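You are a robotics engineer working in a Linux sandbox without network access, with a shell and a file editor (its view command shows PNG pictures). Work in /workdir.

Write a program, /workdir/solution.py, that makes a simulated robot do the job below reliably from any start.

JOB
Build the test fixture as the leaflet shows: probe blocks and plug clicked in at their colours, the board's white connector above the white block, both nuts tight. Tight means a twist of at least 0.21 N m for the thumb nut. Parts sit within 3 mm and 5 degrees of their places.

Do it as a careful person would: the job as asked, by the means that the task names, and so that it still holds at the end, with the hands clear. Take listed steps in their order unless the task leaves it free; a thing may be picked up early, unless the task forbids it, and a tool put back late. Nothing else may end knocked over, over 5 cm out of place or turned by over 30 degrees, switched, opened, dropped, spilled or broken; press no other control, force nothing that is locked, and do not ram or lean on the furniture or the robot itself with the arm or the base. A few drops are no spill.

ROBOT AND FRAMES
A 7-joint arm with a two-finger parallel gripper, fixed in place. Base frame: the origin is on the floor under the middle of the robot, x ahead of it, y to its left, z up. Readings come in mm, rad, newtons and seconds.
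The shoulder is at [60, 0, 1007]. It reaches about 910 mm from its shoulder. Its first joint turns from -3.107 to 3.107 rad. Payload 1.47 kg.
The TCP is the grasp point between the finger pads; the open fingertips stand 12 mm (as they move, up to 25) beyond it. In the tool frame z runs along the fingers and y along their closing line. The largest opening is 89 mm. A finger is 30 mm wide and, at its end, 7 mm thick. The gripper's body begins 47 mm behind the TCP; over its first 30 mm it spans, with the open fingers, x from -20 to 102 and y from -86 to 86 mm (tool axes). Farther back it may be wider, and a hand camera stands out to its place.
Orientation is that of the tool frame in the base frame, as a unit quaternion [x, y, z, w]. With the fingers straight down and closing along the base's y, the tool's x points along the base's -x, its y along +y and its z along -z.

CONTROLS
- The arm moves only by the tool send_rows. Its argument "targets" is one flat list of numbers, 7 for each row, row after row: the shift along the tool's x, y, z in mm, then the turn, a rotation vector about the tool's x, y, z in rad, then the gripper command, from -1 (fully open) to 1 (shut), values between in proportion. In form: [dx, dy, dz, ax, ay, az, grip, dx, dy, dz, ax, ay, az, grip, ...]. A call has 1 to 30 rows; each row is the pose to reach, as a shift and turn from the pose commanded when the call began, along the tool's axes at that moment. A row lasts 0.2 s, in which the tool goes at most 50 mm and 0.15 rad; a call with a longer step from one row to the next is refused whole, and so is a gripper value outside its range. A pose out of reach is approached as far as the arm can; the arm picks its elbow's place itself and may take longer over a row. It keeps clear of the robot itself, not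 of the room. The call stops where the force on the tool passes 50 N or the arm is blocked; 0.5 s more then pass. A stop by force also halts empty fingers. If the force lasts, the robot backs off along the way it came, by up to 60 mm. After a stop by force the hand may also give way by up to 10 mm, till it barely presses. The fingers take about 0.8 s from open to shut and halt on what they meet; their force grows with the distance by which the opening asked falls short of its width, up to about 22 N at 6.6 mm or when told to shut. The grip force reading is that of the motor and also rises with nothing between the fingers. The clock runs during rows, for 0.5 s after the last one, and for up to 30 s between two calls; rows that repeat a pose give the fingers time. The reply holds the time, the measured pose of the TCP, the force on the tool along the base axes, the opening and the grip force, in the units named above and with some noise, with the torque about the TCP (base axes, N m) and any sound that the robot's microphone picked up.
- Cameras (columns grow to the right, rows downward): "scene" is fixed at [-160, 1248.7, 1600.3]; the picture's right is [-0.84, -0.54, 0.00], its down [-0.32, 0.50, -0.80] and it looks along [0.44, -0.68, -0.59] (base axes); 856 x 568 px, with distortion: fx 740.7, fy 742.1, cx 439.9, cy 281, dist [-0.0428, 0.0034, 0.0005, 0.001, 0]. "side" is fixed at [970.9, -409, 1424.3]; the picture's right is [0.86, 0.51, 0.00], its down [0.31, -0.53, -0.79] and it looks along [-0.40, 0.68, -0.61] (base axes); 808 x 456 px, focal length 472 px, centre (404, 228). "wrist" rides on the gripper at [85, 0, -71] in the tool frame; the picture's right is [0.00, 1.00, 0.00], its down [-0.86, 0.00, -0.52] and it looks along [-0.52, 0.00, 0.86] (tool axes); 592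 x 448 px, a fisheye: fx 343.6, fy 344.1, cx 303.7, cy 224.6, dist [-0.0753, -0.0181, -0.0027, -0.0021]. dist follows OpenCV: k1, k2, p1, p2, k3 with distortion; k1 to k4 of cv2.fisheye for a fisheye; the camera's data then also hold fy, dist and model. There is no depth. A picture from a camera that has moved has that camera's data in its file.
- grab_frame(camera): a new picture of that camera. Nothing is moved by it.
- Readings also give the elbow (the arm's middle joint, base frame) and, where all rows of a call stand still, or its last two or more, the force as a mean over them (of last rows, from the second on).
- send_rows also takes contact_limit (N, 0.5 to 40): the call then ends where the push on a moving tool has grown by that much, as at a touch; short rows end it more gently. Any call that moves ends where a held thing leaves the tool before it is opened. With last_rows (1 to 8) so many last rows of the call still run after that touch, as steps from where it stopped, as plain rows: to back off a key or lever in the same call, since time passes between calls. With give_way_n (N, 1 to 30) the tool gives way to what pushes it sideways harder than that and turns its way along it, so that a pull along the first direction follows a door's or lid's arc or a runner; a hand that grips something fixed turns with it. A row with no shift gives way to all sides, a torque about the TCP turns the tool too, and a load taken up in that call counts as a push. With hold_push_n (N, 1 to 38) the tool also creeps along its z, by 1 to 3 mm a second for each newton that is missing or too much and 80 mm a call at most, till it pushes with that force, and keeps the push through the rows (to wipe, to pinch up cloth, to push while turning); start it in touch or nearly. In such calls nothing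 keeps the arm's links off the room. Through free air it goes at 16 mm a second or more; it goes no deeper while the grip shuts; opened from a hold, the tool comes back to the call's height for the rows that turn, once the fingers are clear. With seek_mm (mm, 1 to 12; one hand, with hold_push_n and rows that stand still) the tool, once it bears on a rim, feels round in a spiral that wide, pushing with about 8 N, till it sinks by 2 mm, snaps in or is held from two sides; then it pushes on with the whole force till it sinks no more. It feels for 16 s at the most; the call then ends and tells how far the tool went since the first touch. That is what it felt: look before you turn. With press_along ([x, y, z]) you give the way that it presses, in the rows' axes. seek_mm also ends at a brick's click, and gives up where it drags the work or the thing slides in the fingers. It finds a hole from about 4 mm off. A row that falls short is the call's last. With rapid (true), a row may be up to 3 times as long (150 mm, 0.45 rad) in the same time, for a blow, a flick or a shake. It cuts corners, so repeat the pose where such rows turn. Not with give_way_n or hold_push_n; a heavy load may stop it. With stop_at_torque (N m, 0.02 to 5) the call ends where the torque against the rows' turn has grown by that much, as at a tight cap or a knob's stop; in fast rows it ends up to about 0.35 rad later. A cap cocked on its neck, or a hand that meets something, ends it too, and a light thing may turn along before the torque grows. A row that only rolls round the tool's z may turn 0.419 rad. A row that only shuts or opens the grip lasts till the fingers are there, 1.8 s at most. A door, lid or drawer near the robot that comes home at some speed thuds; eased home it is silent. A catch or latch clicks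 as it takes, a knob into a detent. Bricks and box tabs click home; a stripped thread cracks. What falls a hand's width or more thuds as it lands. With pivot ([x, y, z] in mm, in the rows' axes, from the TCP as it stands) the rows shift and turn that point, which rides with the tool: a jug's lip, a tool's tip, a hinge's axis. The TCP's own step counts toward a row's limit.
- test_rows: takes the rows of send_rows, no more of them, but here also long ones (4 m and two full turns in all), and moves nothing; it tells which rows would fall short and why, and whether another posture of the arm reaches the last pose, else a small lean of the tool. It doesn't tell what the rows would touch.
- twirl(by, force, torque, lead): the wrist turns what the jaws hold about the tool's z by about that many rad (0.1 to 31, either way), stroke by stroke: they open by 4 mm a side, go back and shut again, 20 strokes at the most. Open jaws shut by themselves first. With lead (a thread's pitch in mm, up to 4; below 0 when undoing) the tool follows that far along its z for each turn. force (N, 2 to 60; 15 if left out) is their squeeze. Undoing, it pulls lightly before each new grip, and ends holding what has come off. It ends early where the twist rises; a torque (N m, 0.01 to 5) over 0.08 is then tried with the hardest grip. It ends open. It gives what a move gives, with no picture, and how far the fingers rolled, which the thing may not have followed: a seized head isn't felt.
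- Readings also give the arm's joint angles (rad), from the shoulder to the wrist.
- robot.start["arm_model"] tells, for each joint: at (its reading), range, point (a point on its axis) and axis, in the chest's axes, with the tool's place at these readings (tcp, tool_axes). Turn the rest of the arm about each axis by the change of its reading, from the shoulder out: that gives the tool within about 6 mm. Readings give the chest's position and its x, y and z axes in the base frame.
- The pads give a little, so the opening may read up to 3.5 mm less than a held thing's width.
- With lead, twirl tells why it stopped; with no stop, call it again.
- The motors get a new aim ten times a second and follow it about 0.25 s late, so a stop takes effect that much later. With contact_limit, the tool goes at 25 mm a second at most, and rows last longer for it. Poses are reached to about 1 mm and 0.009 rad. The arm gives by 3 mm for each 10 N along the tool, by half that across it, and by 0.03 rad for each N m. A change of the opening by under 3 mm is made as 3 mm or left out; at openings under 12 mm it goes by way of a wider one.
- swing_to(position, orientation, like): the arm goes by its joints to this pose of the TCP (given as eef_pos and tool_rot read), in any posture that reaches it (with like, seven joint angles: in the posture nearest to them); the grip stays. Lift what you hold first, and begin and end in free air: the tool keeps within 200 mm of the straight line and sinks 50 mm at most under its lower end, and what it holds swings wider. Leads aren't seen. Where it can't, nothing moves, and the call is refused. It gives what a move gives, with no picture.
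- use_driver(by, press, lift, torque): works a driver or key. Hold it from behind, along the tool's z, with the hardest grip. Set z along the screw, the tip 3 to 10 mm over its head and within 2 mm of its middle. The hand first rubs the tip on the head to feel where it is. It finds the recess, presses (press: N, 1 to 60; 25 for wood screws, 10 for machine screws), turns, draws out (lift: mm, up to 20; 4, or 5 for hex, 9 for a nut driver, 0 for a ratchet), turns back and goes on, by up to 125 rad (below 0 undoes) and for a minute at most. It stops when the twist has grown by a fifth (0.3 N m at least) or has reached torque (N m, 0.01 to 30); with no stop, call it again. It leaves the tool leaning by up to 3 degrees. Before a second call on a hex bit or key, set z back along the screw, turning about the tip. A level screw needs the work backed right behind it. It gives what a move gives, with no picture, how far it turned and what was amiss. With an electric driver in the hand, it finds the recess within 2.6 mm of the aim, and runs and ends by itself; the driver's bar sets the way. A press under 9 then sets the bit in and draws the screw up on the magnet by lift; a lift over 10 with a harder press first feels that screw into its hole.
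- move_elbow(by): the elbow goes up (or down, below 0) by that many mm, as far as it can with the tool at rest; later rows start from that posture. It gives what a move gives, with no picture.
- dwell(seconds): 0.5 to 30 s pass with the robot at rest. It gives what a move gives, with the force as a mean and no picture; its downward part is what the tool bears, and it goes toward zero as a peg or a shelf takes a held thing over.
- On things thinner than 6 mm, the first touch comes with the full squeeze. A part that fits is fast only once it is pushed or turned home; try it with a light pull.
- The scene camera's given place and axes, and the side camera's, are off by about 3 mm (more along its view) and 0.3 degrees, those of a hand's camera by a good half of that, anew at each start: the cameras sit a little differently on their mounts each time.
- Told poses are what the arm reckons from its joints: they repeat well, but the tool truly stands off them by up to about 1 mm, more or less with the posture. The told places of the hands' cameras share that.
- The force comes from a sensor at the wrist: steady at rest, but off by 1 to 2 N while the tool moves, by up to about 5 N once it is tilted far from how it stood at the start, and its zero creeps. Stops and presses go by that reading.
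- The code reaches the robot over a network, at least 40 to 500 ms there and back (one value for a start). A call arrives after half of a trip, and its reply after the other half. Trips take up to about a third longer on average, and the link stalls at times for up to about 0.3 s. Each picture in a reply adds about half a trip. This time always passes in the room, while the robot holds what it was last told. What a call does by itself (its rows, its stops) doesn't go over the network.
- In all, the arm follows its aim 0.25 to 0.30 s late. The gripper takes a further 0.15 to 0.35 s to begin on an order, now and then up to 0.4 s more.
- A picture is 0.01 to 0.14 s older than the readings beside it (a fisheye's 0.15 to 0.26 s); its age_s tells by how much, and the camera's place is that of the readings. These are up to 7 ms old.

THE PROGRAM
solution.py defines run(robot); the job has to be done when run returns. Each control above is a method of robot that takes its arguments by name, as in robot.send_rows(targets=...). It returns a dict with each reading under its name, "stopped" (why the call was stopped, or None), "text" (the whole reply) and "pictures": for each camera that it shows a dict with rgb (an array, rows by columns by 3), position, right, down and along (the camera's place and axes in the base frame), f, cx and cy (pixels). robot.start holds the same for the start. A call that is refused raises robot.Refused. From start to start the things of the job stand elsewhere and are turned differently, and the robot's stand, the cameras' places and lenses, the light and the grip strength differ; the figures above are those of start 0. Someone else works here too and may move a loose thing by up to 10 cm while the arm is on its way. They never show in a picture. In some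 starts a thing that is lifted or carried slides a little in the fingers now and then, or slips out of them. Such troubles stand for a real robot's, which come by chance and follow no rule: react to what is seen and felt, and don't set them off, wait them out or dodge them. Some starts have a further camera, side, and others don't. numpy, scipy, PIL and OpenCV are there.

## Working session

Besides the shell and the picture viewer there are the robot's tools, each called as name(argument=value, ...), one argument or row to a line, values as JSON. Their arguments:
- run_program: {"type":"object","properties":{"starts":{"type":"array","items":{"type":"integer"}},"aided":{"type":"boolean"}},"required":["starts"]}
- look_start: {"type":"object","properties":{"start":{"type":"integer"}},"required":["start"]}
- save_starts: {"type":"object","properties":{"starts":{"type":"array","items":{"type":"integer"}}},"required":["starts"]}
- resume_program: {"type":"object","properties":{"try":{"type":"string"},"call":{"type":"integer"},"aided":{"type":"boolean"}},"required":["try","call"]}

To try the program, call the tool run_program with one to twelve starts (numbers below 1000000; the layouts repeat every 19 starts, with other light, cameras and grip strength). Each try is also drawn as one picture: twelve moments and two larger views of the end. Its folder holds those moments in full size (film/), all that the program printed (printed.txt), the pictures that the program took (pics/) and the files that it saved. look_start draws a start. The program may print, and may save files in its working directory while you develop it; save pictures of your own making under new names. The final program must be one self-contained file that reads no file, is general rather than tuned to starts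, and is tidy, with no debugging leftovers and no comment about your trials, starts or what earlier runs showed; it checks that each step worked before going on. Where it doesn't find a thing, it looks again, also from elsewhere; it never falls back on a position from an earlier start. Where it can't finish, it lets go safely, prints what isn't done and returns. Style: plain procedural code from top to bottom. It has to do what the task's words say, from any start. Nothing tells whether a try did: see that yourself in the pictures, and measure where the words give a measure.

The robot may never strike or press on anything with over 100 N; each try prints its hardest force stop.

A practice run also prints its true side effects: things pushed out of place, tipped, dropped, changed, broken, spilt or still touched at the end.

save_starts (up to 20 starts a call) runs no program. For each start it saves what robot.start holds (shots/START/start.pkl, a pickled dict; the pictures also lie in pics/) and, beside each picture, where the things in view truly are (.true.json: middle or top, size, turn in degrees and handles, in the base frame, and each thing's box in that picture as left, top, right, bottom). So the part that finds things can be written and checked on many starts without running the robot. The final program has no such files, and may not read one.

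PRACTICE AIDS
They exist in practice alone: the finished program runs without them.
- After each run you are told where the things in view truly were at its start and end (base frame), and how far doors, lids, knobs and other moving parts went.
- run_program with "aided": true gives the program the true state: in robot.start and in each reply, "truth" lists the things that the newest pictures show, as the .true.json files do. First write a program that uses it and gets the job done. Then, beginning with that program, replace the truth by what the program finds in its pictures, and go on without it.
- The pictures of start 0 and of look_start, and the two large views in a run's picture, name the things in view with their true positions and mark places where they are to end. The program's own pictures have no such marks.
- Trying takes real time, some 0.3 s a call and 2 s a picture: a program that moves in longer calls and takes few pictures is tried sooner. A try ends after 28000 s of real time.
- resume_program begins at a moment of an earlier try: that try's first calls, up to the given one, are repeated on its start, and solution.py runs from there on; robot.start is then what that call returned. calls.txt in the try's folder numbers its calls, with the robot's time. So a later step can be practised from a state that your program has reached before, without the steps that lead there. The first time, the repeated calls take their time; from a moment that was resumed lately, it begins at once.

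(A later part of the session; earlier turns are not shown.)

```bash
cd /workdir && ls && ls runs && wc -l src/*.py && cat src/a_head.py src/b_const.py src/b_shapes.py
```

```text
pics
runs
shots
solution.py
src
start0
tmp
002_start0
003_start0
004_start0
006_start0
007_start0
007_start11
007_start5
008_start10
008_start3
008_start5
008_start8
009_start19
009_start20
009_start21
009_start22
009_start23
009_start24
009_start26
009_start27
009_start28
009_start29
009_start30
009_start37
010_start22
011_start22
011_start24
011_start26
011_start27
011_start29
012_start6
013_start17
013_start6
014_start6
015_start6
016_start42
016_start43
016_start46
017_start39
017_start41
017_start45
017_start48
017_start51
017_start53
017_start76
017_start80
   83 src/a_head.py
   38 src/b_const.py
  126 src/b_shapes.py
  166 src/c_arm.py
   94 src/d_see.py
  183 src/e_fit.py
  281 src/f_room.py
   95 src/g_grasp.py
  232 src/h_build.py
 1298 total
"""Builds the test fixture of the leaflet, part by part, guided by the wrist camera.

Lengths are mm, angles rad. A pose is a 4 x 4 matrix in the robot's base frame, unless it is
named as one in the tool's or the fixture's frame.
"""
from functools import lru_cache
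from itertools import product
from types import SimpleNamespace

import cv2
import numpy as np
from scipy.spatial.transform import Rotation

S = SimpleNamespace()  # what is known of the robot and the room; filled by run()
UP = np.array([0, 0, 1.0])


class Trouble(Exception):
    """A step did not go as it should, and may be tried again."""


class Stuck(Exception):
    """The job can't be carried on."""


# ---------------------------------------------------------------- poses

def pose(place=(0, 0, 0), turn=(0, 0, 0)):
    out = np.eye(4)
    out[:3, :3] = cv2.Rodrigues(np.array(turn, float))[0]
    out[:3, 3] = place
    return out


def inverse(a):
    out = np.eye(4)
    out[:3, :3] = a[:3, :3].T
    out[:3, 3] = -a[:3, :3].T @ a[:3, 3]
    return out


def carry(a, points):
    return np.asarray(points, float) @ a[:3, :3].T + a[:3, 3]


def turn_of(a):
    return Rotation.from_matrix(a[:3, :3]).as_rotvec()


def nudged(a, shift=(0, 0, 0), turn=(0, 0, 0)):
    """The pose a, shifted and turned about its own origin along the outer axes."""
    out = pose(turn=turn) @ a
    out[:3, 3] = a[:3, 3] + shift
    return out


def gap(a, b):
    """The shift and turn that lead from a to b, as nudged takes them."""
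    return b[:3, 3] - a[:3, 3], turn_of(b @ inverse(a))


def raised(a, by):
    return nudged(a, (0, 0, by))


def yaw_of(a):
    return np.arctan2(a[1, 0], a[0, 0])


def wrapped(angle):
    return (angle + np.pi) % (2 * np.pi) - np.pi


def norm(v):
    return np.linalg.norm(v, axis=-1)


def hand_down(place, yaw, lean=0.0):
    """A tool pose with the fingers down and the camera's side toward yaw.

    A positive lean swings the fingertips away from the camera's side, which lowers the camera."""
    return pose(place, yaw * UP) @ pose(turn=(np.pi, 0, 0)) @ pose(turn=(0, -lean, 0))

# ---------------------------------------------------------------- the robot and the bench

TABLE = 740.0
FULL_OPENING = 89.0
JOINT_MARGIN = np.array([0.1, 0.1, 0.1, 0.03, 0.1, 0.1, 0.15])
ELBOW_STRAIGHT = 0.55
MOUNT = np.array([[0, -0.8557, -0.5175, 85], [1, 0, 0, 0], [0, -0.5175, 0.8557, -71], [0, 0, 0, 1]])
MOUNT_SPREAD = (2, 2, 2, 0.004, 0.004, 0.004)
IMAGE_CIRCLE = 300
WRIST_BACK, WRIST_REACH = 260, 730  # the wrist's place behind the TCP, and how far out it gets
CELL, MAP_CELLS = 2.0, 550
CLUTTER = 45  # no loose thing stands higher than this
HOLDER_HEIGHT = 12  # of the white rack and strip
HEADROOM = 18
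LOOK_HEIGHT, SURVEY_HEIGHT = 280, 410
RELEASE = 10  # by how much the fingers open to let go

# A paint is a list of: hue (middle and spread, degrees), range of saturation, range of brightness.
MAT_REDNESS = 0.46  # how much redder than the mat a neutral grey is
ANY = (0, 999)
PAINTS = {
    "mat": [((180, 16), (0.3, 0.75), (-0.85, 0.45))],
    "clear": [((158, 24), (0.1, 0.3), (0.08, 9))],
    "slate": [((128, 22), (0.16, 0.44), (-1.0, 9))],
    "blue": [((125, 26), (0.45, 9), (-9, 9))],
    "red": [((-3, 17), (0.35, 9), (-9, 9))],
    "orange": [((-44, 22), (0.45, 9), (-9, 9))],
    "brown": [((-44, 19), (0.16, 0.75), (-9, 9))],
    "yellow": [((-83, 19), (0.45, 9), (-9, 9))],
    "brass": [((-95, 42), (0.22, 1.5), (-9, 9))],
    "green": [((-145, 22), (0.22, 9), (-9, 0))],
    "white": [(ANY, (-1, 0.2), (-0.45, 9))],
    "bright": [(ANY, (-1, 0.15), (0.2, 9))],
    "grey": [(ANY, (-1, 0.26), (-0.6, 9))],
    "steel": [(ANY, (-1, 0.26), (-0.6, 0.25))],
    "black": [(ANY, (-1, 0.9), (-9, -0.85)), (ANY, (-1, 0.18), (-9, 0.1))],
}


# ---------------------------------------------------------------- shapes

def prism(ring, low, high, paints, hole):
    """A convex prism, or a hole of that form, with points along its edges."""
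    ring = np.array(ring[::-1] if hole else ring, float)
    sides = np.roll(ring, -1, axis=0) - ring
    outward = np.c_[sides[:, 1], -sides[:, 0], np.zeros(len(ring))] / norm(sides)[:, None]
    rows = []
    for k, (corner, side) in enumerate(zip(ring, sides)):
        for begin, way, face, sharp in (((*corner, high), (*side, 0), UP, True),
                                        ((*corner, low), (*side, 0), -UP, True),
                                        ((*corner, low), UP * (high - low), outward[k - 1], len(ring) == 4)):
            length = norm(way)
            count = int(np.ceil(length / np.clip(length / 20, 2, 6))) if length > 0.5 else 0
            for share in (np.arange(count) + 0.5) / max(count, 1):
                rows.append([*(begin + share * np.array(way)), *np.divide(way, length), *face, *outward[k], sharp])
    rows = np.array(rows)
    normals = np.vstack([outward, UP, -UP])
    return SimpleNamespace(ring=ring, low=low, high=high, paints=paints.split(), hole=hole, normals=normals,
                           offsets=np.r_[(outward[:, :2] * ring).sum(1), high, -low],
                           points=rows[:, :3], rows=rows)


def box(size, low, high, paints="", at=(0, 0), hole=False):
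    corners = np.array([[1, -1], [1, 1], [-1, 1], [-1, -1]]) * np.divide(size, 2) + at
    return prism(corners, low, high, paints, hole)


def rod(diameter, low, high, paints="", at=(0, 0), hole=False):
    angles = np.linspace(0, 2 * np.pi, 24 if diameter > 10 else 12, endpoint=False)
    return prism(diameter / 2 * np.c_[np.cos(angles), np.sin(angles)] + at, low, high, paints, hole)


def shape_of(*solids):
    rows = np.vstack([solid.rows for solid in solids])
    return SimpleNamespace(solids=solids, points=rows[:, :3], ways=rows[:, 3:6],
                           faces=(rows[:, 6:9], rows[:, 9:12]), sharp=rows[:, 12] > 0,
                           owner=np.repeat(range(len(solids)), [len(solid.rows) for solid in solids]))


def fingertip(width):
    """How far the fingertips stand beyond the TCP at this opening."""
    return np.sqrt(53 ** 2 - (width / 2 - 10) ** 2) - 27.8


def fingers(width):
    """The fingers at this opening, in the tool's frame."""
    tip = fingertip(width)
    return [box((30, thick), low, high, at=(0, side * (width + thick) / 2)) for side in (-1, 1)
            for thick, low, high in ((7, tip - 17, tip), (13.5, tip - 40, tip - 17), (34, -47, tip - 40))]


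PALM = [box((41, 172), -77, -47)]
HAND_BODY = [box((82, 56), -95, -47, at=(61, 0)), box((84, 124), -180, -77), box((110, 110), -300, -180)]


def holes(diameter, half_span, low, high, paints):
    return [rod(diameter, low, high, paints, (x, 0), hole=True) for x in (-half_span, half_span)]


SOCKETS = {"red": -51, "yellow": -17, "blue": 17, "white": 51}
BASE_HEIGHT, POST_SPAN, POST_TOP, PIN_SPAN, PLUG_AT = 32, 108, 98, 82, (-88, -46)
STANDING, ON_SIDE, ON_END = (0, 0, 0), (np.pi / 2, 0, 0), (0, np.pi / 2, 0)

# The fixture's frame has its origin in the middle of the base's top. A part's is its own middle.
SHAPES = {
    "base": shape_of(box((249, 123.2), -32, -2, "slate"),
                     box((8.3, 16.3), -0.1, 0, "orange", (-58, -46)),
                     *[box((22.2, 8.2), -0.1, 0, colour, (x, -27)) for colour, x in SOCKETS.items()],
                     box((130.1, 39), 0, 8.3, "black"), box((43.3, 19.2), 0, 9.3, "black", PLUG_AT),
                     *[rod(8, 0, POST_TOP - 1, at=(x, 0)) for x in (-POST_SPAN, POST_SPAN)]),
    "plug": shape_of(box((38.2, 14.3), -13, 12.5, "orange")),
    **{f"{colour} block": shape_of(box((24.3, 34.3), -19, -1.5, colour)) for colour in SOCKETS},
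    "brass spacer": shape_of(rod(17.8, -11, 11, "brass"), rod(9.3, 10.9, 11, hole=True)),
    "carrier": shape_of(box((243.7, 55.8), -4, 4, "brown"), box((137.8, 30.2), -4, 4, "brown", hole=True),
                        *holes(6.4, PIN_SPAN, -4, 4, "brown"), *holes(9.1, POST_SPAN, -4, 4, "brown")),
    "pin": shape_of(rod(13.7, 4.9, 5, "grey steel"), rod(13.7, -5, 4.9), rod(6, -12.5, 12.5)),
    "board": shape_of(box((183.5, 49.3), -12, -10.4, "green"), *holes(6.8, PIN_SPAN, -12, -10.4, "green"),
                      box((22.2, 18.4), -10.4, 9.5, "yellow"), box((8.5, 23.7), -10.4, 12),
                      box((9.6, 27), -10.4, -0.4, "bright", (66, 0))),
    "black spacer": shape_of(rod(17.6, -20, 20, "black"), rod(9.7, 19.9, 20, hole=True)),
    "clear plate": shape_of(box((244.2, 55.9), 9, 17, "clear"),
                            *[rod(6.1, -17, 17, at=(x, y)) for x in (-58, 58) for y in (-19, 19)]),
    "nut": shape_of(rod(29.1, -1.4, 8, "black"), rod(8, 7.9, 8, hole=True), rod(16, -8, -1.4)),
}
RESTS = {"plug": (STANDING, ON_SIDE), "brass spacer": (STANDING, ON_END), "pin": (STANDING, ON_END),
         "black spacer": (STANDING, ON_END)}
ROUND = ("brass spacer", "pin", "black spacer", "nut")
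PLATES = ("carrier", "board", "clear plate")
CLICKS = ("plug", *[f"{colour} block" for colour in SOCKETS])
EXTRAS = {**{f"{colour} block": (box((18, 26), -1.5, 19),) for colour in SOCKETS},
          "board": (box((100, 26), -10.4, 10),)}
SURE = {"carrier": 0.55, "board": 0.55, "pin": 0.65, "brass spacer": 0.6}

# Faces to grip: turn of the closing line from the part's y, width, half length, lower and upper edge, cost.
GRIPS = {
    "plug": ((np.pi / 2, 38, 7, -13, 13, 0), (0, 14, 19, -13, 13, 0.5)),
    **{f"{colour} block": ((0, 34, 12, -19, -1.5, 0), (np.pi / 2, 24, 17, -19, -1.5, 1)) for colour in SOCKETS},
    "brass spacer": ((0, 18, 0, -11, 11, 0),),
    "carrier": ((0, 56, 120, -4, 4, 0),),
    "pin": ((0, 14, 0, -5, 5, 0),),
    "board": ((0, 50, 90, -12, -10.4, 0), (np.pi, 50, 90, -12, -10.4, 0),
              (np.pi / 2, 22, 9, -6, 9.5, 0.5), (-np.pi / 2, 22, 9, -6, 9.5, 0.5)),
    "black spacer": ((0, 18, 0, -20, 20, 0),),
    "clear plate": ((0, 56, 120, 9, 17, 0),),
    "nut": ((0, 30, 0, -1.4, 8, 0),),
}


# The leaflet's steps: a part and its place in the fixture's frame.
STEPS = [
    ("plug", (*PLUG_AT, 15)),
    *[(f"{colour} block", (x, 0, 21)) for colour, x in SOCKETS.items()],
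    *[("brass spacer", (x, 0, 11)) for x in (-POST_SPAN, POST_SPAN)],
    ("carrier", (0, 0, 26)),
    *[("pin", (x, 0, 35)) for x in (-PIN_SPAN, PIN_SPAN)],
    ("board", (0, 0, 52)),
    *[("black spacer", (x, 0, 50)) for x in (-POST_SPAN, POST_SPAN)],
    ("clear plate", (0, 0, 61)),
    *[("nut", (x, 0, 86)) for x in (-POST_SPAN, POST_SPAN)],
]
# How far above its place a part first meets the fixture.
ENTRY = {**dict.fromkeys(CLICKS, 10), "brass spacer": 98, "carrier": 76, "pin": 7.5, "board": 7.5,
         "black spacer": 68, "clear plate": 28, "nut": 20}
THREAD, NUT_PITCH, NUT_TORQUE = 7, 1.25, 0.3  # a nut slides on till it is THREAD above its place
```

```bash
cd /workdir && cat src/c_arm.py src/h_build.py
```

```text
# ---------------------------------------------------------------- the arm

def chain(joints):
    """The tool's pose and the Jacobian (shifts in units of 300 mm) at these joint angles."""
    arm = S.arm
    moved = np.eye(4)
    points, axes = [], []
    for point, axis, angle in zip(arm.points, arm.axes, joints - arm.at):
        points.append(carry(moved, point))
        axes.append(moved[:3, :3] @ axis)
        link = pose(turn=axis * angle)
        link[:3, 3] = point - link[:3, :3] @ point
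        moved = moved @ link
    tool = moved @ arm.tool
    return tool, np.vstack([np.cross(axes, tool[:3, 3] - points).T / 300, np.transpose(axes)])


def bearing(place):
    return np.arctan2(place[1] - S.shoulder[1], place[0] - S.shoulder[0])


def distance_out(place):
    return norm(place[:2] - S.shoulder[:2])


def around(angle, out, height):
    return np.r_[S.shoulder[:2] + out * np.array([np.cos(angle), np.sin(angle)]), height]


def polar(tool):
    """A tool pose as bearing, distance out, height, tilt (two values) and spin."""
    heading = bearing(tool[:3, 3])
    local = pose(turn=-heading * UP) @ tool
    tilt = np.cross(-UP, local[:3, 2])
    tilt *= np.arccos(np.clip(-local[2, 2], -1, 1)) / max(norm(tilt), 1e-9)
    return np.r_[heading, distance_out(tool[:3, 3]), tool[2, 3], tilt[:2], yaw_of(pose(turn=-tilt) @ local)]


def from_polar(heading, out, height, tilt_x, tilt_y, spin):
    return pose(around(heading, out, height), heading * UP) @ pose(turn=(tilt_x, tilt_y, 0)) @ hand_down(0, spin)


def posture(goal):
    """Joint angles with the elbow up that reach goal well within their ranges, or None."""
    low, high = S.arm.range[:, 0] + JOINT_MARGIN, S.arm.range[:, 1] - JOINT_MARGIN
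    low[3] = ELBOW_STRAIGHT
    heading, *_, spin = polar(goal)
    joints = np.clip([heading, 0.5, 0, 1.6, 0, 1.0, -spin], low, high)
    free = np.array([1, 1, 0, 1, 1, 1, 1.0])
    for _ in range(25):
        tool, jacobian = chain(joints)
        shift, turn = gap(tool, goal)
        error = np.r_[shift / 300, turn]
        if norm(error) < 2e-3:
            return joints if abs(joints[6]) <= high[6] + 0.01 else None
        jacobian = jacobian * free
        step = jacobian.T @ np.linalg.solve(jacobian @ jacobian.T + 1e-4 * np.eye(6), error)
        joints = joints + step * min(1, 0.5 / np.abs(step).max())
        if norm(error) < 0.2 and abs(joints[6]) > high[6]:
            free[2], free[6] = 1, 0  # the last joint is at its end: swing the elbow instead
        joints = np.where([1] * 6 + [1 - free[6]], np.clip(joints, low, high), joints)
    return None


def note(reply):
    """Keeps a reply's readings. Returns why the call stopped, or None."""
    S.tool = pose(reply["eef_pos"], Rotation.from_quat(reply["tool_rot"]).as_rotvec())
    S.width = reply["width"]
    S.joints = np.array(reply["joint angles"], float)
    S.heard += str(reply.get("heard", ""))
    return reply.get("stopped")


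def send(aims, **options):
    """Runs one row for each pose. Returns why the call stopped, or None."""
    back = inverse(S.aim)
    targets = [float(v) for aim in aims for v in (*(back @ aim)[:3, 3], *turn_of(back @ aim), S.grip)]
    stopped = note(S.robot.send_rows(targets=targets, **options))
    begin, way = S.aim, aims[-1][:3, 3] - S.aim[:3, 3]
    S.aim = aims[-1]
    if stopped and "row's line" in stopped and norm(way) > 0.1:
        share = way @ (S.tool[:3, 3] - begin[:3, 3]) / (way @ way)
        S.aim = nudged(begin, share * way, share * gap(begin, S.aim)[1])
    elif stopped or "hold_push_n" in options:
        S.aim = S.tool
    shift, turn = gap(S.aim, S.tool)
    if norm(shift) > 10 or norm(turn) > 0.05:
        S.aim = S.tool
        stopped = stopped or "fell short"
    if S.held and ("left the tool" in (stopped or "") or S.width < S.held.width - 4):
        name, S.held = S.held.name, None
        S.leads[name].insert(0, np.r_[S.tool[:2, 3], TABLE])
        raise Trouble(f"the {name} slipped out of the fingers")
    return stopped


def follow(aims, **options):
    for first in range(0, len(aims), 30):
        stopped = send(aims[first:first + 30], **options)
        if stopped:
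            return stopped
    return None


def line_to(goal, step):
    shift, turn = gap(S.aim, goal)
    count = int(max(1, np.ceil(norm(shift) / step), np.ceil(norm(turn) / 0.13)))
    return [nudged(S.aim, shift * k / count, turn * k / count) for k in range(1, count + 1)]


def move(goal, step=35.0):
    """Goes straight to goal through free air."""
    stopped = follow(line_to(goal, step))
    if stopped:
        raise Trouble(f"the arm stopped: {stopped}")


def feel(goal, limit, step=2.5):
    """Goes slowly toward goal till it touches with that force. Returns the height still to go."""
    follow(line_to(goal, step), contact_limit=limit)
    return S.tool[2, 3] - goal[2, 3]


def press(force, rows=5, **options):
    """Pushes straight down with that force."""
    down = [float(v) for v in -UP @ S.aim[:3, :3]]
    return send([S.aim] * rows, hold_push_n=force, press_along=down, **options)


def settle(goal, within=0.4):
    """Brings the measured pose close to goal, in free air."""
    for _ in range(4):
        shift, turn = gap(S.tool, goal)
        if norm(shift) < within and norm(turn) < 0.012 * within:
            break
        follow(line_to(nudged(S.aim, 0.8 * shift, 0.6 * turn), 20))
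    S.aim = goal if norm(gap(S.tool, goal)[0]) < 3 else S.tool


def set_opening(width, wait=True):
    S.grip = float(np.clip(1 - 2 * width / FULL_OPENING, -1, 1))
    if wait:
        send([S.aim])


def raise_elbow():
    """Brings the elbow back up, where the arm reaches farthest."""
    if abs(S.joints[2]) > 0.35 and abs(S.joints[6]) < 2.7:
        try:
            note(S.robot.move_elbow(by=250))
        except S.robot.Refused:
            pass


def wake(robot):
    start, model = robot.start, robot.start["arm_model"]
    chest = np.array(start["chest position"], float)
    tool = pose(chest + model["tcp"], Rotation.from_matrix(np.transpose(model["tool_axes"])).as_rotvec())
    axes = np.array(model["axis"], float)
    S.arm = SimpleNamespace(at=np.array(model["at"]), range=np.array(model["range"]), tool=tool,
                            points=chest + model["point"], axes=axes / norm(axes)[:, None])
    S.robot, S.shoulder, S.heard, S.held = robot, S.arm.points[0], "", None
    note(start)
    S.aim, S.grip = S.tool, -1.0



# ---------------------------------------------------------------- taking a part

def holding(part):
    """The tool's pose that puts the held part at this pose."""
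    return part @ inverse(S.held.pose)


def take(name, part, views, plan):
    """Has a last look at a part from just above, grips it and lifts it."""
    hover = raised(plan.take, CLUTTER)
    travel(hover)
    settle(hover)
    view = snap()
    if fit(SHAPES[name], part, [view], (2, 2, 1, 0.02, 0.02, 0.03), (5, 3, 2))[1] < 0.3:
        raise Trouble(f"the {name} is no longer where it was")
    tool = refit(name, part, views + [view]) @ inverse(part) @ plan.take
    set_opening(plan.opening)
    move(raised(tool, 30))
    if feel(tool, 7, step=5) > 2.5:
        raise Trouble(f"the fingers met something on the way to the {name}")
    set_opening(0)
    if abs(S.width - plan.width + 0.5) > 3.5:
        set_opening(plan.opening)
        raise Trouble(f"the {name} was not gripped as planned")
    held = plan.held.copy()
    held[[0, 2], 3] = (inverse(S.tool) @ tool @ plan.held)[[0, 2], 3]
    S.held = SimpleNamespace(name=name, width=S.width, pose=held, origin=S.tool @ held)
    S.leads[name].pop(0)
    move(raised(S.aim, 30), step=10)


def look_in_hand():
    """Corrects the held part's pose where it has slid in the fingers. Gives the picture."""
    view, shape = snap(), SHAPES[S.held.name]
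    tool, others = tool_of(view), [(SHAPES["base"], S.base), *placed_shapes()]
    part, closing = tool @ S.held.pose, tool[:3, 1]
    axes = pose(turn=np.arctan2(-closing[0], closing[1]) * UP)
    _, unmoved = fit(shape, part, [view], (0.7, 0.2, 0.7, 0.005, 0.01, 0.005), (5, 3, 2, 2), others, axes)
    sideways = 5 if S.held.name in PLATES else 0.3  # one picture can't tell that of a small part
    fits = [fit(shape, nudged(part, -drop * UP, pitch * closing), [view], (sideways, 0.2, 5, 0.01, 0.15, 0.005),
                (20, 14, 8, 5, 3, 2, 2), others, axes) for drop, pitch in ((0, 0), (5, 0), (10, 0), (3, 0.2), (3, -0.2))]
    slid, score = max(fits, key=lambda found: found[1])
    if score > max(unmoved + 0.15, 0.45):
        S.held.pose = inverse(tool) @ slid
    return view


def let_go():
    """Opens the fingers a little, lifts them clear and opens them wide."""
    S.held = None
    set_opening(min(S.width + RELEASE, FULL_OPENING))
    move(raised(S.aim, 20), step=10)
    move(raised(S.aim, max(20, 8 - clearance(S.wide, carry(S.aim, hand_points(0, 89))))))
    set_opening(FULL_OPENING)


def set_down(place):
    """Sets the held part down at a free place of the bench."""
    travel(holding(raised(place, 30)))
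    feel(holding(raised(place, -4)), 4)
    S.leads[S.held.name].insert(0, place[:3, 3])
    let_go()


# ---------------------------------------------------------------- fitting a part in

def above(goal):
    """How far the held part is above goal."""
    return (S.tool @ S.held.pose)[2, 3] - goal[2, 3]


def click_in(goal):
    """Pushes a block or the plug into its socket. Tells whether it clicked home."""
    S.heard = ""
    feel(holding(raised(goal, -6)), 4, step=2)
    if above(goal) > 2.5 and "snap" not in S.heard:
        press(25, seek_mm=4)
    for force in (25, 32):
        if above(goal) < 5 and "snap" not in S.heard:
            press(force, rows=8)
    return "snap" in S.heard and above(goal) < 5


def slide_on(goal, entry, rest):
    """Lowers a part past the rim at entry to the height rest, feeling for the hole where it catches."""
    near = rest + min((entry - rest) / 2, 5)
    feel(holding(raised(goal, max(entry - 8, rest - 2))), 3, step=2)
    for _ in range(3):
        if above(goal) < entry - 5:
            for _ in range(2):
                if above(goal) > rest + 1.5:
                    feel(raised(S.aim, rest - 2 - above(goal)), 6, step=4)
        height = above(goal)
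        if height < near:
            return True
        press(8, seek_mm=4)
        if above(goal) > height - 1.5:
            break
    return above(goal) < near


def insert(name, goal):
    """Brings the held part to goal."""
    foot = SHAPES[name].points[:, 2].min()
    over = raised(goal, S.base[2, 3] + POST_TOP + HEADROOM + 4 - goal[2, 3] - foot)
    for _ in range(3):
        travel(holding(over))
        if base_has_moved(look_in_hand()):
            set_down(S.held.origin)
            measure_base()
            raise Trouble("the base has been moved")
        if norm(gap(S.aim, holding(over))[0]) > 1:
            move(holding(over))
        move(holding(raised(goal, ENTRY[name] + 7)))
        settle(holding(raised(goal, ENTRY[name] + 7)), 0.3)
        home = click_in(goal) if name in CLICKS else slide_on(goal, ENTRY[name], THREAD * (name == "nut"))
        if home and norm(gap(S.tool, holding(goal))[0][:2]) < 6:
            return
        move(raised(S.aim, ENTRY[name] + 12 - above(goal)), step=8)
    raise Trouble(f"the {name} did not go in")


def round_nut(nut):
    """The tool's pose with the fingers round a nut, as nearly upright as the arm can have it."""
    for lean in np.arange(0, 0.3, 0.02):
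        tool = hand_down(carry(nut, (0, 0, 3)), bearing(nut[:3, 3]), -lean) @ pose((0, 0, 6 - fingertip(30)))
        if posture(raised(tool, 50)) is not None:
            return tool
    raise Stuck("a post is out of reach")


def tighten(goal):
    """Screws down a nut that stands on its post's thread. Tells whether it ran down and got tight."""
    tool = round_nut(raised(goal, THREAD))
    set_opening(46, wait=False)
    travel(raised(tool, 30))
    settle(raised(tool, 30), 0.3)
    feel(tool, 6, step=5)
    for _ in range(6):
        stopped = note(S.robot.twirl(by=31, force=15, torque=NUT_TORQUE, lead=NUT_PITCH))
        S.aim = S.tool
        set_opening(S.width, wait=False)
        if "torque asked" in (stopped or ""):
            break
    tight = "torque asked" in (stopped or "") and tool[2, 3] - S.tool[2, 3] > THREAD - 2.5
    let_go()
    return tight


def seen_in_place(name, goal):
    """Looks at a part that has been let go of."""
    others = [(SHAPES["base"], S.base), *placed_shapes()]
    return fit(SHAPES[name], goal, [snap()], (1, 1, 1, 0.02, 0.02, 0.02), (5, 3, 2, 2), others)


# ---------------------------------------------------------------- the job

def move_to_free_spot(name, part, views, clutter, avoid):
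    """Stands a part that can't be fitted from where it lies upright at a better place."""
    spot = pose(free_spot() - SHAPES[name].points[:, 2].min() * UP)
    goals = [spot @ pose(turn=yaw * UP) for yaw in np.arange(24) * np.pi / 12]
    heights = np.maximum(S.solid, map_clutter(best_views(S.survey, spot[:3, 3], 6), name, spot))
    plan = choose_grasp(name, part, clutter, goals, heights, avoid)
    if plan is None:
        raise Trouble(f"no way to grip the {name} was found")
    avoid.append(plan.take)
    take(name, part, views, plan)
    set_down(plan.goal)


def fetch(name, goal, avoid):
    """Finds a part and takes it so that it can go to goal. Gives goal, turned as suits the grasp."""
    for _ in range(3):
        part, views = locate(name)
        S.leads[name].insert(0, part[:3, 3])
        clutter = map_clutter(views + best_views(S.survey, part[:3, 3], 3), name, part)
        plan = choose_grasp(name, part, clutter, [goal @ turn for turn in turns_about(name)], S.solid, avoid)
        if plan:
            avoid.append(plan.take)
            take(name, part, views, plan)
            return plan.goal
        move_to_free_spot(name, part, views, clutter, avoid)
    raise Trouble(f"the {name} could not be taken")


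def build_in(name, place):
    """One step of the leaflet: takes a part and fits it, trying again where that fails."""
    avoid = []
    for _ in range(6):
        try:
            if S.held:
                set_down(S.held.origin)
            goal = fetch(name, S.base @ place, avoid)
            insert(name, goal)
            let_go()
            if name == "nut" and not tighten(goal):
                raise Stuck("a nut did not run down to a tight seat")
            seen_in_place(name, goal)
            S.placed.append((name, place))
            return map_room()
        except Trouble as trouble:
            print(f"{trouble}; trying again")
    raise Stuck(f"the {name} could not be fitted")


def withdraw():
    """Puts down what the hand still holds and lifts the open hand clear of everything."""
    try:
        if S.held:
            set_down(S.held.origin)
        move(raised(S.aim, max(0, TABLE + LOOK_HEIGHT - S.aim[2, 3])))
        set_opening(FULL_OPENING)
    except (Trouble, S.robot.Refused) as trouble:
        print(f"The hand could not be withdrawn: {trouble}.")


def run(robot):
    wake(robot)
    S.mount_error, S.mat_tint = np.eye(4), np.array([4.6, -MAT_REDNESS, -0.05])
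    S.base, S.leaflet, S.placed, S.leads = None, None, [], {}
    map_room()
    try:
        raise_elbow()
        measure_base()
        for name, place in STEPS:
            build_in(name, pose(place))
        print("The fixture is built and both nuts are tight.")
    except (Trouble, Stuck, robot.Refused) as trouble:
        print(f"Stopped: {trouble}. Not done:", ", ".join(name for name, _ in STEPS[len(S.placed):]))
    withdraw()
```

```bash
cd /workdir && cat src/d_see.py src/e_fit.py
```

```text
# ---------------------------------------------------------------- pictures

def tints(image):
    """Brightness, redness and blueness, as logarithms."""
    red, green, blue = np.moveaxis(np.log(image + 6.0), -1, 0)
    return np.stack([(red + green + blue) / 3, red - green, blue - green], -1)


def teal(tint):
    return (tint[..., 0] > 3.5) & (tint[..., 1] < -0.3) & (tint[..., 2] > -0.2) & (tint[..., 2] < 0.08)


def view_of(picture):
    """A picture with its camera's data. Colours are taken relative to the mat's."""
    told = np.eye(4)
    axes = np.transpose([picture["right"], picture["down"], picture["along"]])
    told[:3, :3], told[:3, 3] = Rotation.from_matrix(axes).as_matrix(), picture["position"]
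    image = cv2.GaussianBlur(picture["rgb"].astype(np.float32), (0, 0), 0.6)
    tint = tints(image)
    if teal(tint).mean() > 0.03:
        S.mat_tint = np.median(tint[teal(tint)], axis=0)
    bright, red, blue = np.moveaxis(tint - np.float32(S.mat_tint + [0, MAT_REDNESS, 0]), -1, 0)
    view = SimpleNamespace(image=image, told=told, on_hand=picture.get("model") == "fisheye",
                           focal=np.array([picture["f"], picture.get("fy", picture["f"])]),
                           centre=np.array([picture["cx"], picture["cy"]]),
                           dist=np.array(picture.get("dist", np.zeros(5)), float),
                           colour=(np.degrees(np.arctan2(blue, red)), np.hypot(blue, red), bright),
                           paints={}, frame=np.zeros(image.shape[:2], np.float32))
    view.frame[3:-3, 3:-3] = 1
    view.open = view.frame
    if view.on_hand:
        told[:3, 3] += S.tool[:3, 3] - tool_of(view)[:3, 3]
        rows, columns = np.indices(view.frame.shape)
        view.frame *= np.hypot(columns - view.centre[0], rows - view.centre[1]) < IMAGE_CIRCLE
        view.hand = fingers(S.width) + PALM
        view.open = view.frame * (1 - covered(view, view.hand, tool_of(view), 4))
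    return view


def eye(view):
    return view.told @ S.mount_error if view.on_hand else view.told


def tool_of(view):
    """Where the tool stood, as the wrist camera's data have it."""
    return view.told @ inverse(MOUNT)


def project(view, points):
    x, y, z = np.moveaxis(carry(inverse(eye(view)), points), -1, 0)
    k = view.dist
    if view.on_hand:
        r = np.hypot(x, y) + 1e-9
        t = np.arctan2(r, z)
        t2 = np.minimum(t * t, 1.5)
        scale = t * (1 + t2 * (k[0] + t2 * (k[1] + t2 * (k[2] + t2 * k[3])))) / r
    else:
        z = np.maximum(z, 1.0)
        r2 = np.minimum((x * x + y * y) / (z * z), 1.5)
        scale = (1 + r2 * (k[0] + r2 * k[1])) / z
    return np.stack([x * scale, y * scale], -1) * view.focal + view.centre


def sample(image, pixels):
    """The image's values at an array of pixels, 0 outside it."""
    at = np.asarray(pixels, np.float32)
    flat = at.reshape(-1, at.shape[-2], 2)
    return cv2.remap(image, flat, None, cv2.INTER_LINEAR).reshape(at.shape[:-1] + image.shape[2:])


def covered(view, solids, at, margin):
    """The pixels that these solids take up."""
    mask = np.zeros(view.frame.shape, np.uint8)
    for solid in solids:
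        pixels = project(view, carry(at, solid.points))
        cv2.fillConvexPoly(mask, cv2.convexHull(np.int32(np.round(pixels))), 1)
    return cv2.dilate(mask, np.ones((2 * margin + 1, 2 * margin + 1), np.uint8))


def paint_of(view, name):
    """How well each pixel matches the paint of this name, from 0 to 1."""
    if name not in view.paints:
        hue, depth, bright = view.colour
        match = np.zeros_like(hue)
        for (middle, spread), depths, brights in PAINTS[name]:
            inside = np.minimum.reduce([
                (spread - np.abs((hue - middle + 180) % 360 - 180)) / 10,
                (depth - depths[0]) / 0.08, (depths[1] - depth) / 0.08,
                (bright - brights[0]) / 0.2, (brights[1] - bright) / 0.2])
            match = np.maximum(match, np.clip(inside + 0.5, 0, 1))
        view.paints[name] = match
    return view.paints[name]


# ---------------------------------------------------------------- fitting shapes to pictures

def hidden(points, eye_place, solid):
    """Which points the solid hides from an eye; all in the solid's frame."""
    depth = solid.offsets - 0.2 - points @ solid.normals.T
    rate = (eye_place - points) @ solid.normals.T + 1e-9
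    enters = np.where(rate < 0, depth / rate, 0).max(1)
    leaves = np.where(rate > 0, depth / rate, 1).min(1)
    return np.maximum(enters, 0) < leaves


def edges_in(view, shape, at, reach, others):
    """Looks for the shape's visible edges within reach pixels of where the pose puts them.

    Gives the edge points, the pixels by which a shift of each moves its edge outward, the
    pixels by which the picture's edge lies farther out, a weight and whether the paint agrees."""
    eye_place = eye(view)[:3, 3]
    local_eye = carry(inverse(at), eye_place)
    facing = [((local_eye - shape.points) * face).sum(1) > 0 for face in shape.faces]
    painted = np.array([bool(solid.paints) for solid in shape.solids])[shape.owner]
    rim = (facing[0] != facing[1]) & painted
    keep = rim | (reach < 3.5) & (facing[0] | facing[1]) & (shape.sharp | (facing[0] != facing[1]))
    places = carry(at, shape.points)
    keep &= sample(view.frame, project(view, places)[None])[0] > 0.9
    blockers = [(solid, at, k) for k, solid in enumerate(shape.solids)]
    blockers += [(solid, where, -1) for other, where in others for solid in other.solids]
    blockers += [(solid, tool_of(view), -1) for solid in view.hand] if view.on_hand else []
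    for solid, where, k in blockers:
        through = k == 0 and np.array([other.hole for other in shape.solids])[shape.owner]
        test = np.flatnonzero(keep & (shape.owner != k) & ~np.asarray(through))
        if not solid.hole and solid.paints != ["clear"] and solid.high - solid.low > 0.5:
            back = inverse(where)
            keep[test] = ~hidden(carry(back, places[test]), carry(back, eye_place), solid)
    places, rim, owner = places[keep], rim[keep], shape.owner[keep]
    if not len(places):
        return places, places, *np.zeros((3, 0))

    pixels = project(view, places)
    slopes = (project(view, places[:, None] + 0.1 * np.eye(3)) - pixels[:, None]) / 0.1
    along = np.einsum("nk,nkp->np", shape.ways[keep] @ at[:3, :3].T, slopes)
    out = np.einsum("nk,nkp->np", sum(shape.faces)[keep] @ at[:3, :3].T, slopes)
    stretch = norm(along) / norm(slopes[:, :, 0])
    along /= norm(along)[:, None] + 1e-9
    across = along[:, ::-1] * [1, -1]
    across *= np.where((across * out).sum(1) < 0, -1, 1)[:, None]
    steps = np.arange(-reach - 2.5, reach + 2.6, 0.5)
    lines = pixels[:, None] + steps[:, None] * across[:, None]
    colour = sum(sample(view.image, lines + side * along[:, None]) for side in (-1, 0, 1)) / 3
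    contrast = norm(colour[:, 6:-4] - colour[:, 4:-6])
    change = np.zeros_like(contrast)
    for k, solid in enumerate(shape.solids):
        own = rim & (owner == k)
        for name in solid.paints if own.any() else ():
            paint = sample(paint_of(view, name), lines[own])
            inside = np.maximum(paint[:, :-10], paint[:, 2:-8])
            change[own] = np.maximum(change[own], inside - np.minimum(paint[:, 8:-2], paint[:, 10:]))
    steps = steps[5:-5]
    peak = (contrast[:, 1:-1] >= contrast[:, :-2]) & (contrast[:, 1:-1] > contrast[:, 2:])
    merit = np.sqrt(contrast) * (0.1 + change) * np.exp(-0.5 * (steps / reach) ** 2)
    best = (merit[:, 1:-1] * peak).argmax(1) + 1
    before, top, after = (contrast[np.arange(len(best)), best + k] for k in (-1, 0, 1))
    offset = steps[best] + 0.25 * np.clip((before - after) / (before - 2 * top + after - 1e-6), -1, 1)
    change = change[np.arange(len(best)), best] * peak.any(1)
    weight = np.clip(top / 6 - 0.4, 0, 1) * peak.any(1) * np.minimum(stretch, 1)
    weight *= np.maximum(change, 0.4 if reach < 3.5 else 0.05)
    agrees = np.where(rim, np.clip(2 * change, 0, 1) * np.exp(-0.5 * (offset / 1.1) ** 2), np.nan)
    return places, np.einsum("np,nkp->nk", across, slopes), offset, weight, agrees


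def fit(shape, start, views, spread, reaches=(12, 8, 5, 3, 2, 2), others=(), axes=np.eye(4), mount=False):
    """Moves a shape from start onto its edges in the views. Gives the pose and a score from 0 to 1.

    spread is how far it is expected to shift along and turn about the axes. With mount, the
    wrist camera's seat on the hand is fitted too."""
    at, turned = start, axes[:3, :3]
    spread = np.r_[spread, MOUNT_SPREAD if mount else np.full(6, 1e-9)]
    for reach in reaches:
        rows, agrees = [], []
        for view in views:
            places, slopes, offset, weight, agree = edges_in(view, shape, at, reach, others)
            lens = eye(view)
            rows.append(np.c_[slopes @ turned, np.cross(places - at[:3, 3], slopes) @ turned,
                              -slopes @ lens[:3, :3], -np.cross(places - lens[:3, 3], slopes) @ lens[:3, :3],
                              offset, weight])
            agrees += list(agree[~np.isnan(agree)])
        rows = np.vstack(rows)
        jacobian, offset, weight = rows[:, :12] * spread, rows[:, 12], rows[:, 13]
        shift, turn = gap(start, at)
        moved = np.r_[shift @ turned, turn @ turned, S.mount_error[:3, 3], turn_of(S.mount_error)] / spread
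        moved[6:] *= mount
        step, tolerance = np.zeros(12), 0.25 * reach
        for _ in range(4):
            trust = weight / (1 + ((offset - jacobian @ step) / tolerance) ** 2) / (2 * tolerance) ** 2
            step = np.linalg.solve(jacobian.T * trust @ jacobian + np.eye(12), jacobian.T @ (trust * offset) - moved)
        step *= spread
        at = nudged(at, turned @ step[:3], turned @ step[3:6])
        if mount:
            S.mount_error = S.mount_error @ pose(step[6:9], step[9:])
    return at, np.sum(agrees) / max(len(agrees), 20)


def flat_grid(middle, half, step):
    ticks = np.arange(-half, half + step / 2, step)
    return np.stack(np.meshgrid(middle[0] + ticks, middle[1] + ticks), -1)


def from_above(views, paint, grid, height):
    """A map of where the paint shows at this height, mostly from the steepest views."""
    total, weights = np.zeros((2, *grid.shape[:2]), np.float32)
    for view in views:
        near = np.abs(grid - eye(view)[:2, 3]) < 1.1 * (eye(view)[2, 3] - height)
        window = np.ix_(near[:, 0, 1], near[0, :, 0])
        if grid[window].size:
            places = np.dstack([grid[window], np.full(grid[window].shape[:2], height)])
            pixels = project(view, places)
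            steep = (eye(view)[2, 3] - height) / norm(places - eye(view)[:3, 3])
            weight = sample(view.open, pixels) * steep ** 12
            total[window] += weight * sample(paint_of(view, paint), pixels)
            weights[window] += weight
    return total / (weights + 1e-3)


def stencil(outline, step):
    """A filter that answers to paint inside an outline and none just outside."""
    size = int(np.abs(outline).max() / step) + 6
    inside = np.zeros((2 * size + 1, 2 * size + 1), np.uint8)
    cv2.fillConvexPoly(inside, cv2.convexHull(np.int32(16 * (outline / step + size))), 1, shift=4)
    border = (cv2.distanceTransform(1 - inside, cv2.DIST_L2, 3) < 5) - inside
    return np.float32(inside / inside.sum() - border / border.sum())


def guesses(name, views, middle, half, floor):
    """Poses at rest on the floor at which a part's paint shows in about its outline."""
    shape, step = SHAPES[name], 2.0 if half < 300 or len(SHAPES[name].points) < 400 else 4.0
    grid, body, found = flat_grid(middle, half, step), SHAPES[name].solids[0], []
    for rest in RESTS.get(name, (STANDING,)):
        lying = pose(turn=rest)
        lying[2, 3] = floor - carry(lying, shape.points)[:, 2].min()
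        outline = carry(lying, (body if rest == STANDING else shape).points)
        count = 1 if name in ROUND and rest == STANDING else 12 if np.ptp(outline[:, 0]) < 100 else 30
        yaws = np.arange(count) * np.pi / count
        for paint in body.paints:
            plan = from_above(views, paint, grid, np.percentile(outline[:, 2], 70))
            answers = np.array([cv2.filter2D(plan, -1, stencil(carry(pose(turn=yaw * UP), outline)[:, :2], step))
                                for yaw in yaws])
            answer = answers.max(0)
            peaks = np.argwhere((answer > 0.2) & (answer == cv2.dilate(answer, np.ones((11, 11)))))
            for row, column in peaks:
                place = pose((*grid[row, column], 0), yaws[answers[:, row, column].argmax()] * UP)
                found.append((answer[row, column], place @ lying))
    return [at for _, at in sorted(found, key=lambda guess: -guess[0])]


def best_views(views, place, count):
    """The views that show a place from nearest."""
    showing = [view for view in views if sample(view.open, project(view, [[place]]))[0, 0] > 0.5]
    return sorted(showing, key=lambda view: norm(eye(view)[:3, 3] - place))[:count]


def find(name, views, middle, half, tries=10):
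    """Where a part may be near middle, as (pose, score), the likeliest first."""
    found = []
    for guess in guesses(name, views, middle, half, TABLE)[:tries]:
        showing = best_views(views, guess[:3, 3], 3)
        loose = name in PLATES
        spread = (20, 20, 12, 0.15, 0.15, 0.3) if loose else (20, 20, 4, 0.004, 0.004, 0.3)
        for half_turn in (0, np.pi) if name in ("base", "board") else (0,):
            if showing:
                reaches = (20, 14, 10, 6, 4, 3, 2, 2) if loose or name == "base" else (8, 5, 3, 2, 2)
                found.append(fit(SHAPES[name], nudged(guess, turn=half_turn * UP), showing, spread, reaches))
    found.sort(key=lambda hit: -hit[1])
    return [hit for k, hit in enumerate(found)
            if all(norm(gap(hit[0], other[0])[0][:2]) > 16 for other in found[:k])]


def refit(name, part, views):
    """A loose part's pose, fitted to more views. One that is about on the table is put right on it."""
    foot = carry(part, SHAPES[name].points)[:, 2].min() - TABLE
    start, play = (raised(part, -foot), 0.2) if foot < 2 else (part, 2)
    tilt = 0.02 if name in PLATES else 0.002
    return fit(SHAPES[name], start, views, (3, 3, play, tilt, tilt, 0.05), (4, 3, 2, 2))[0]
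```

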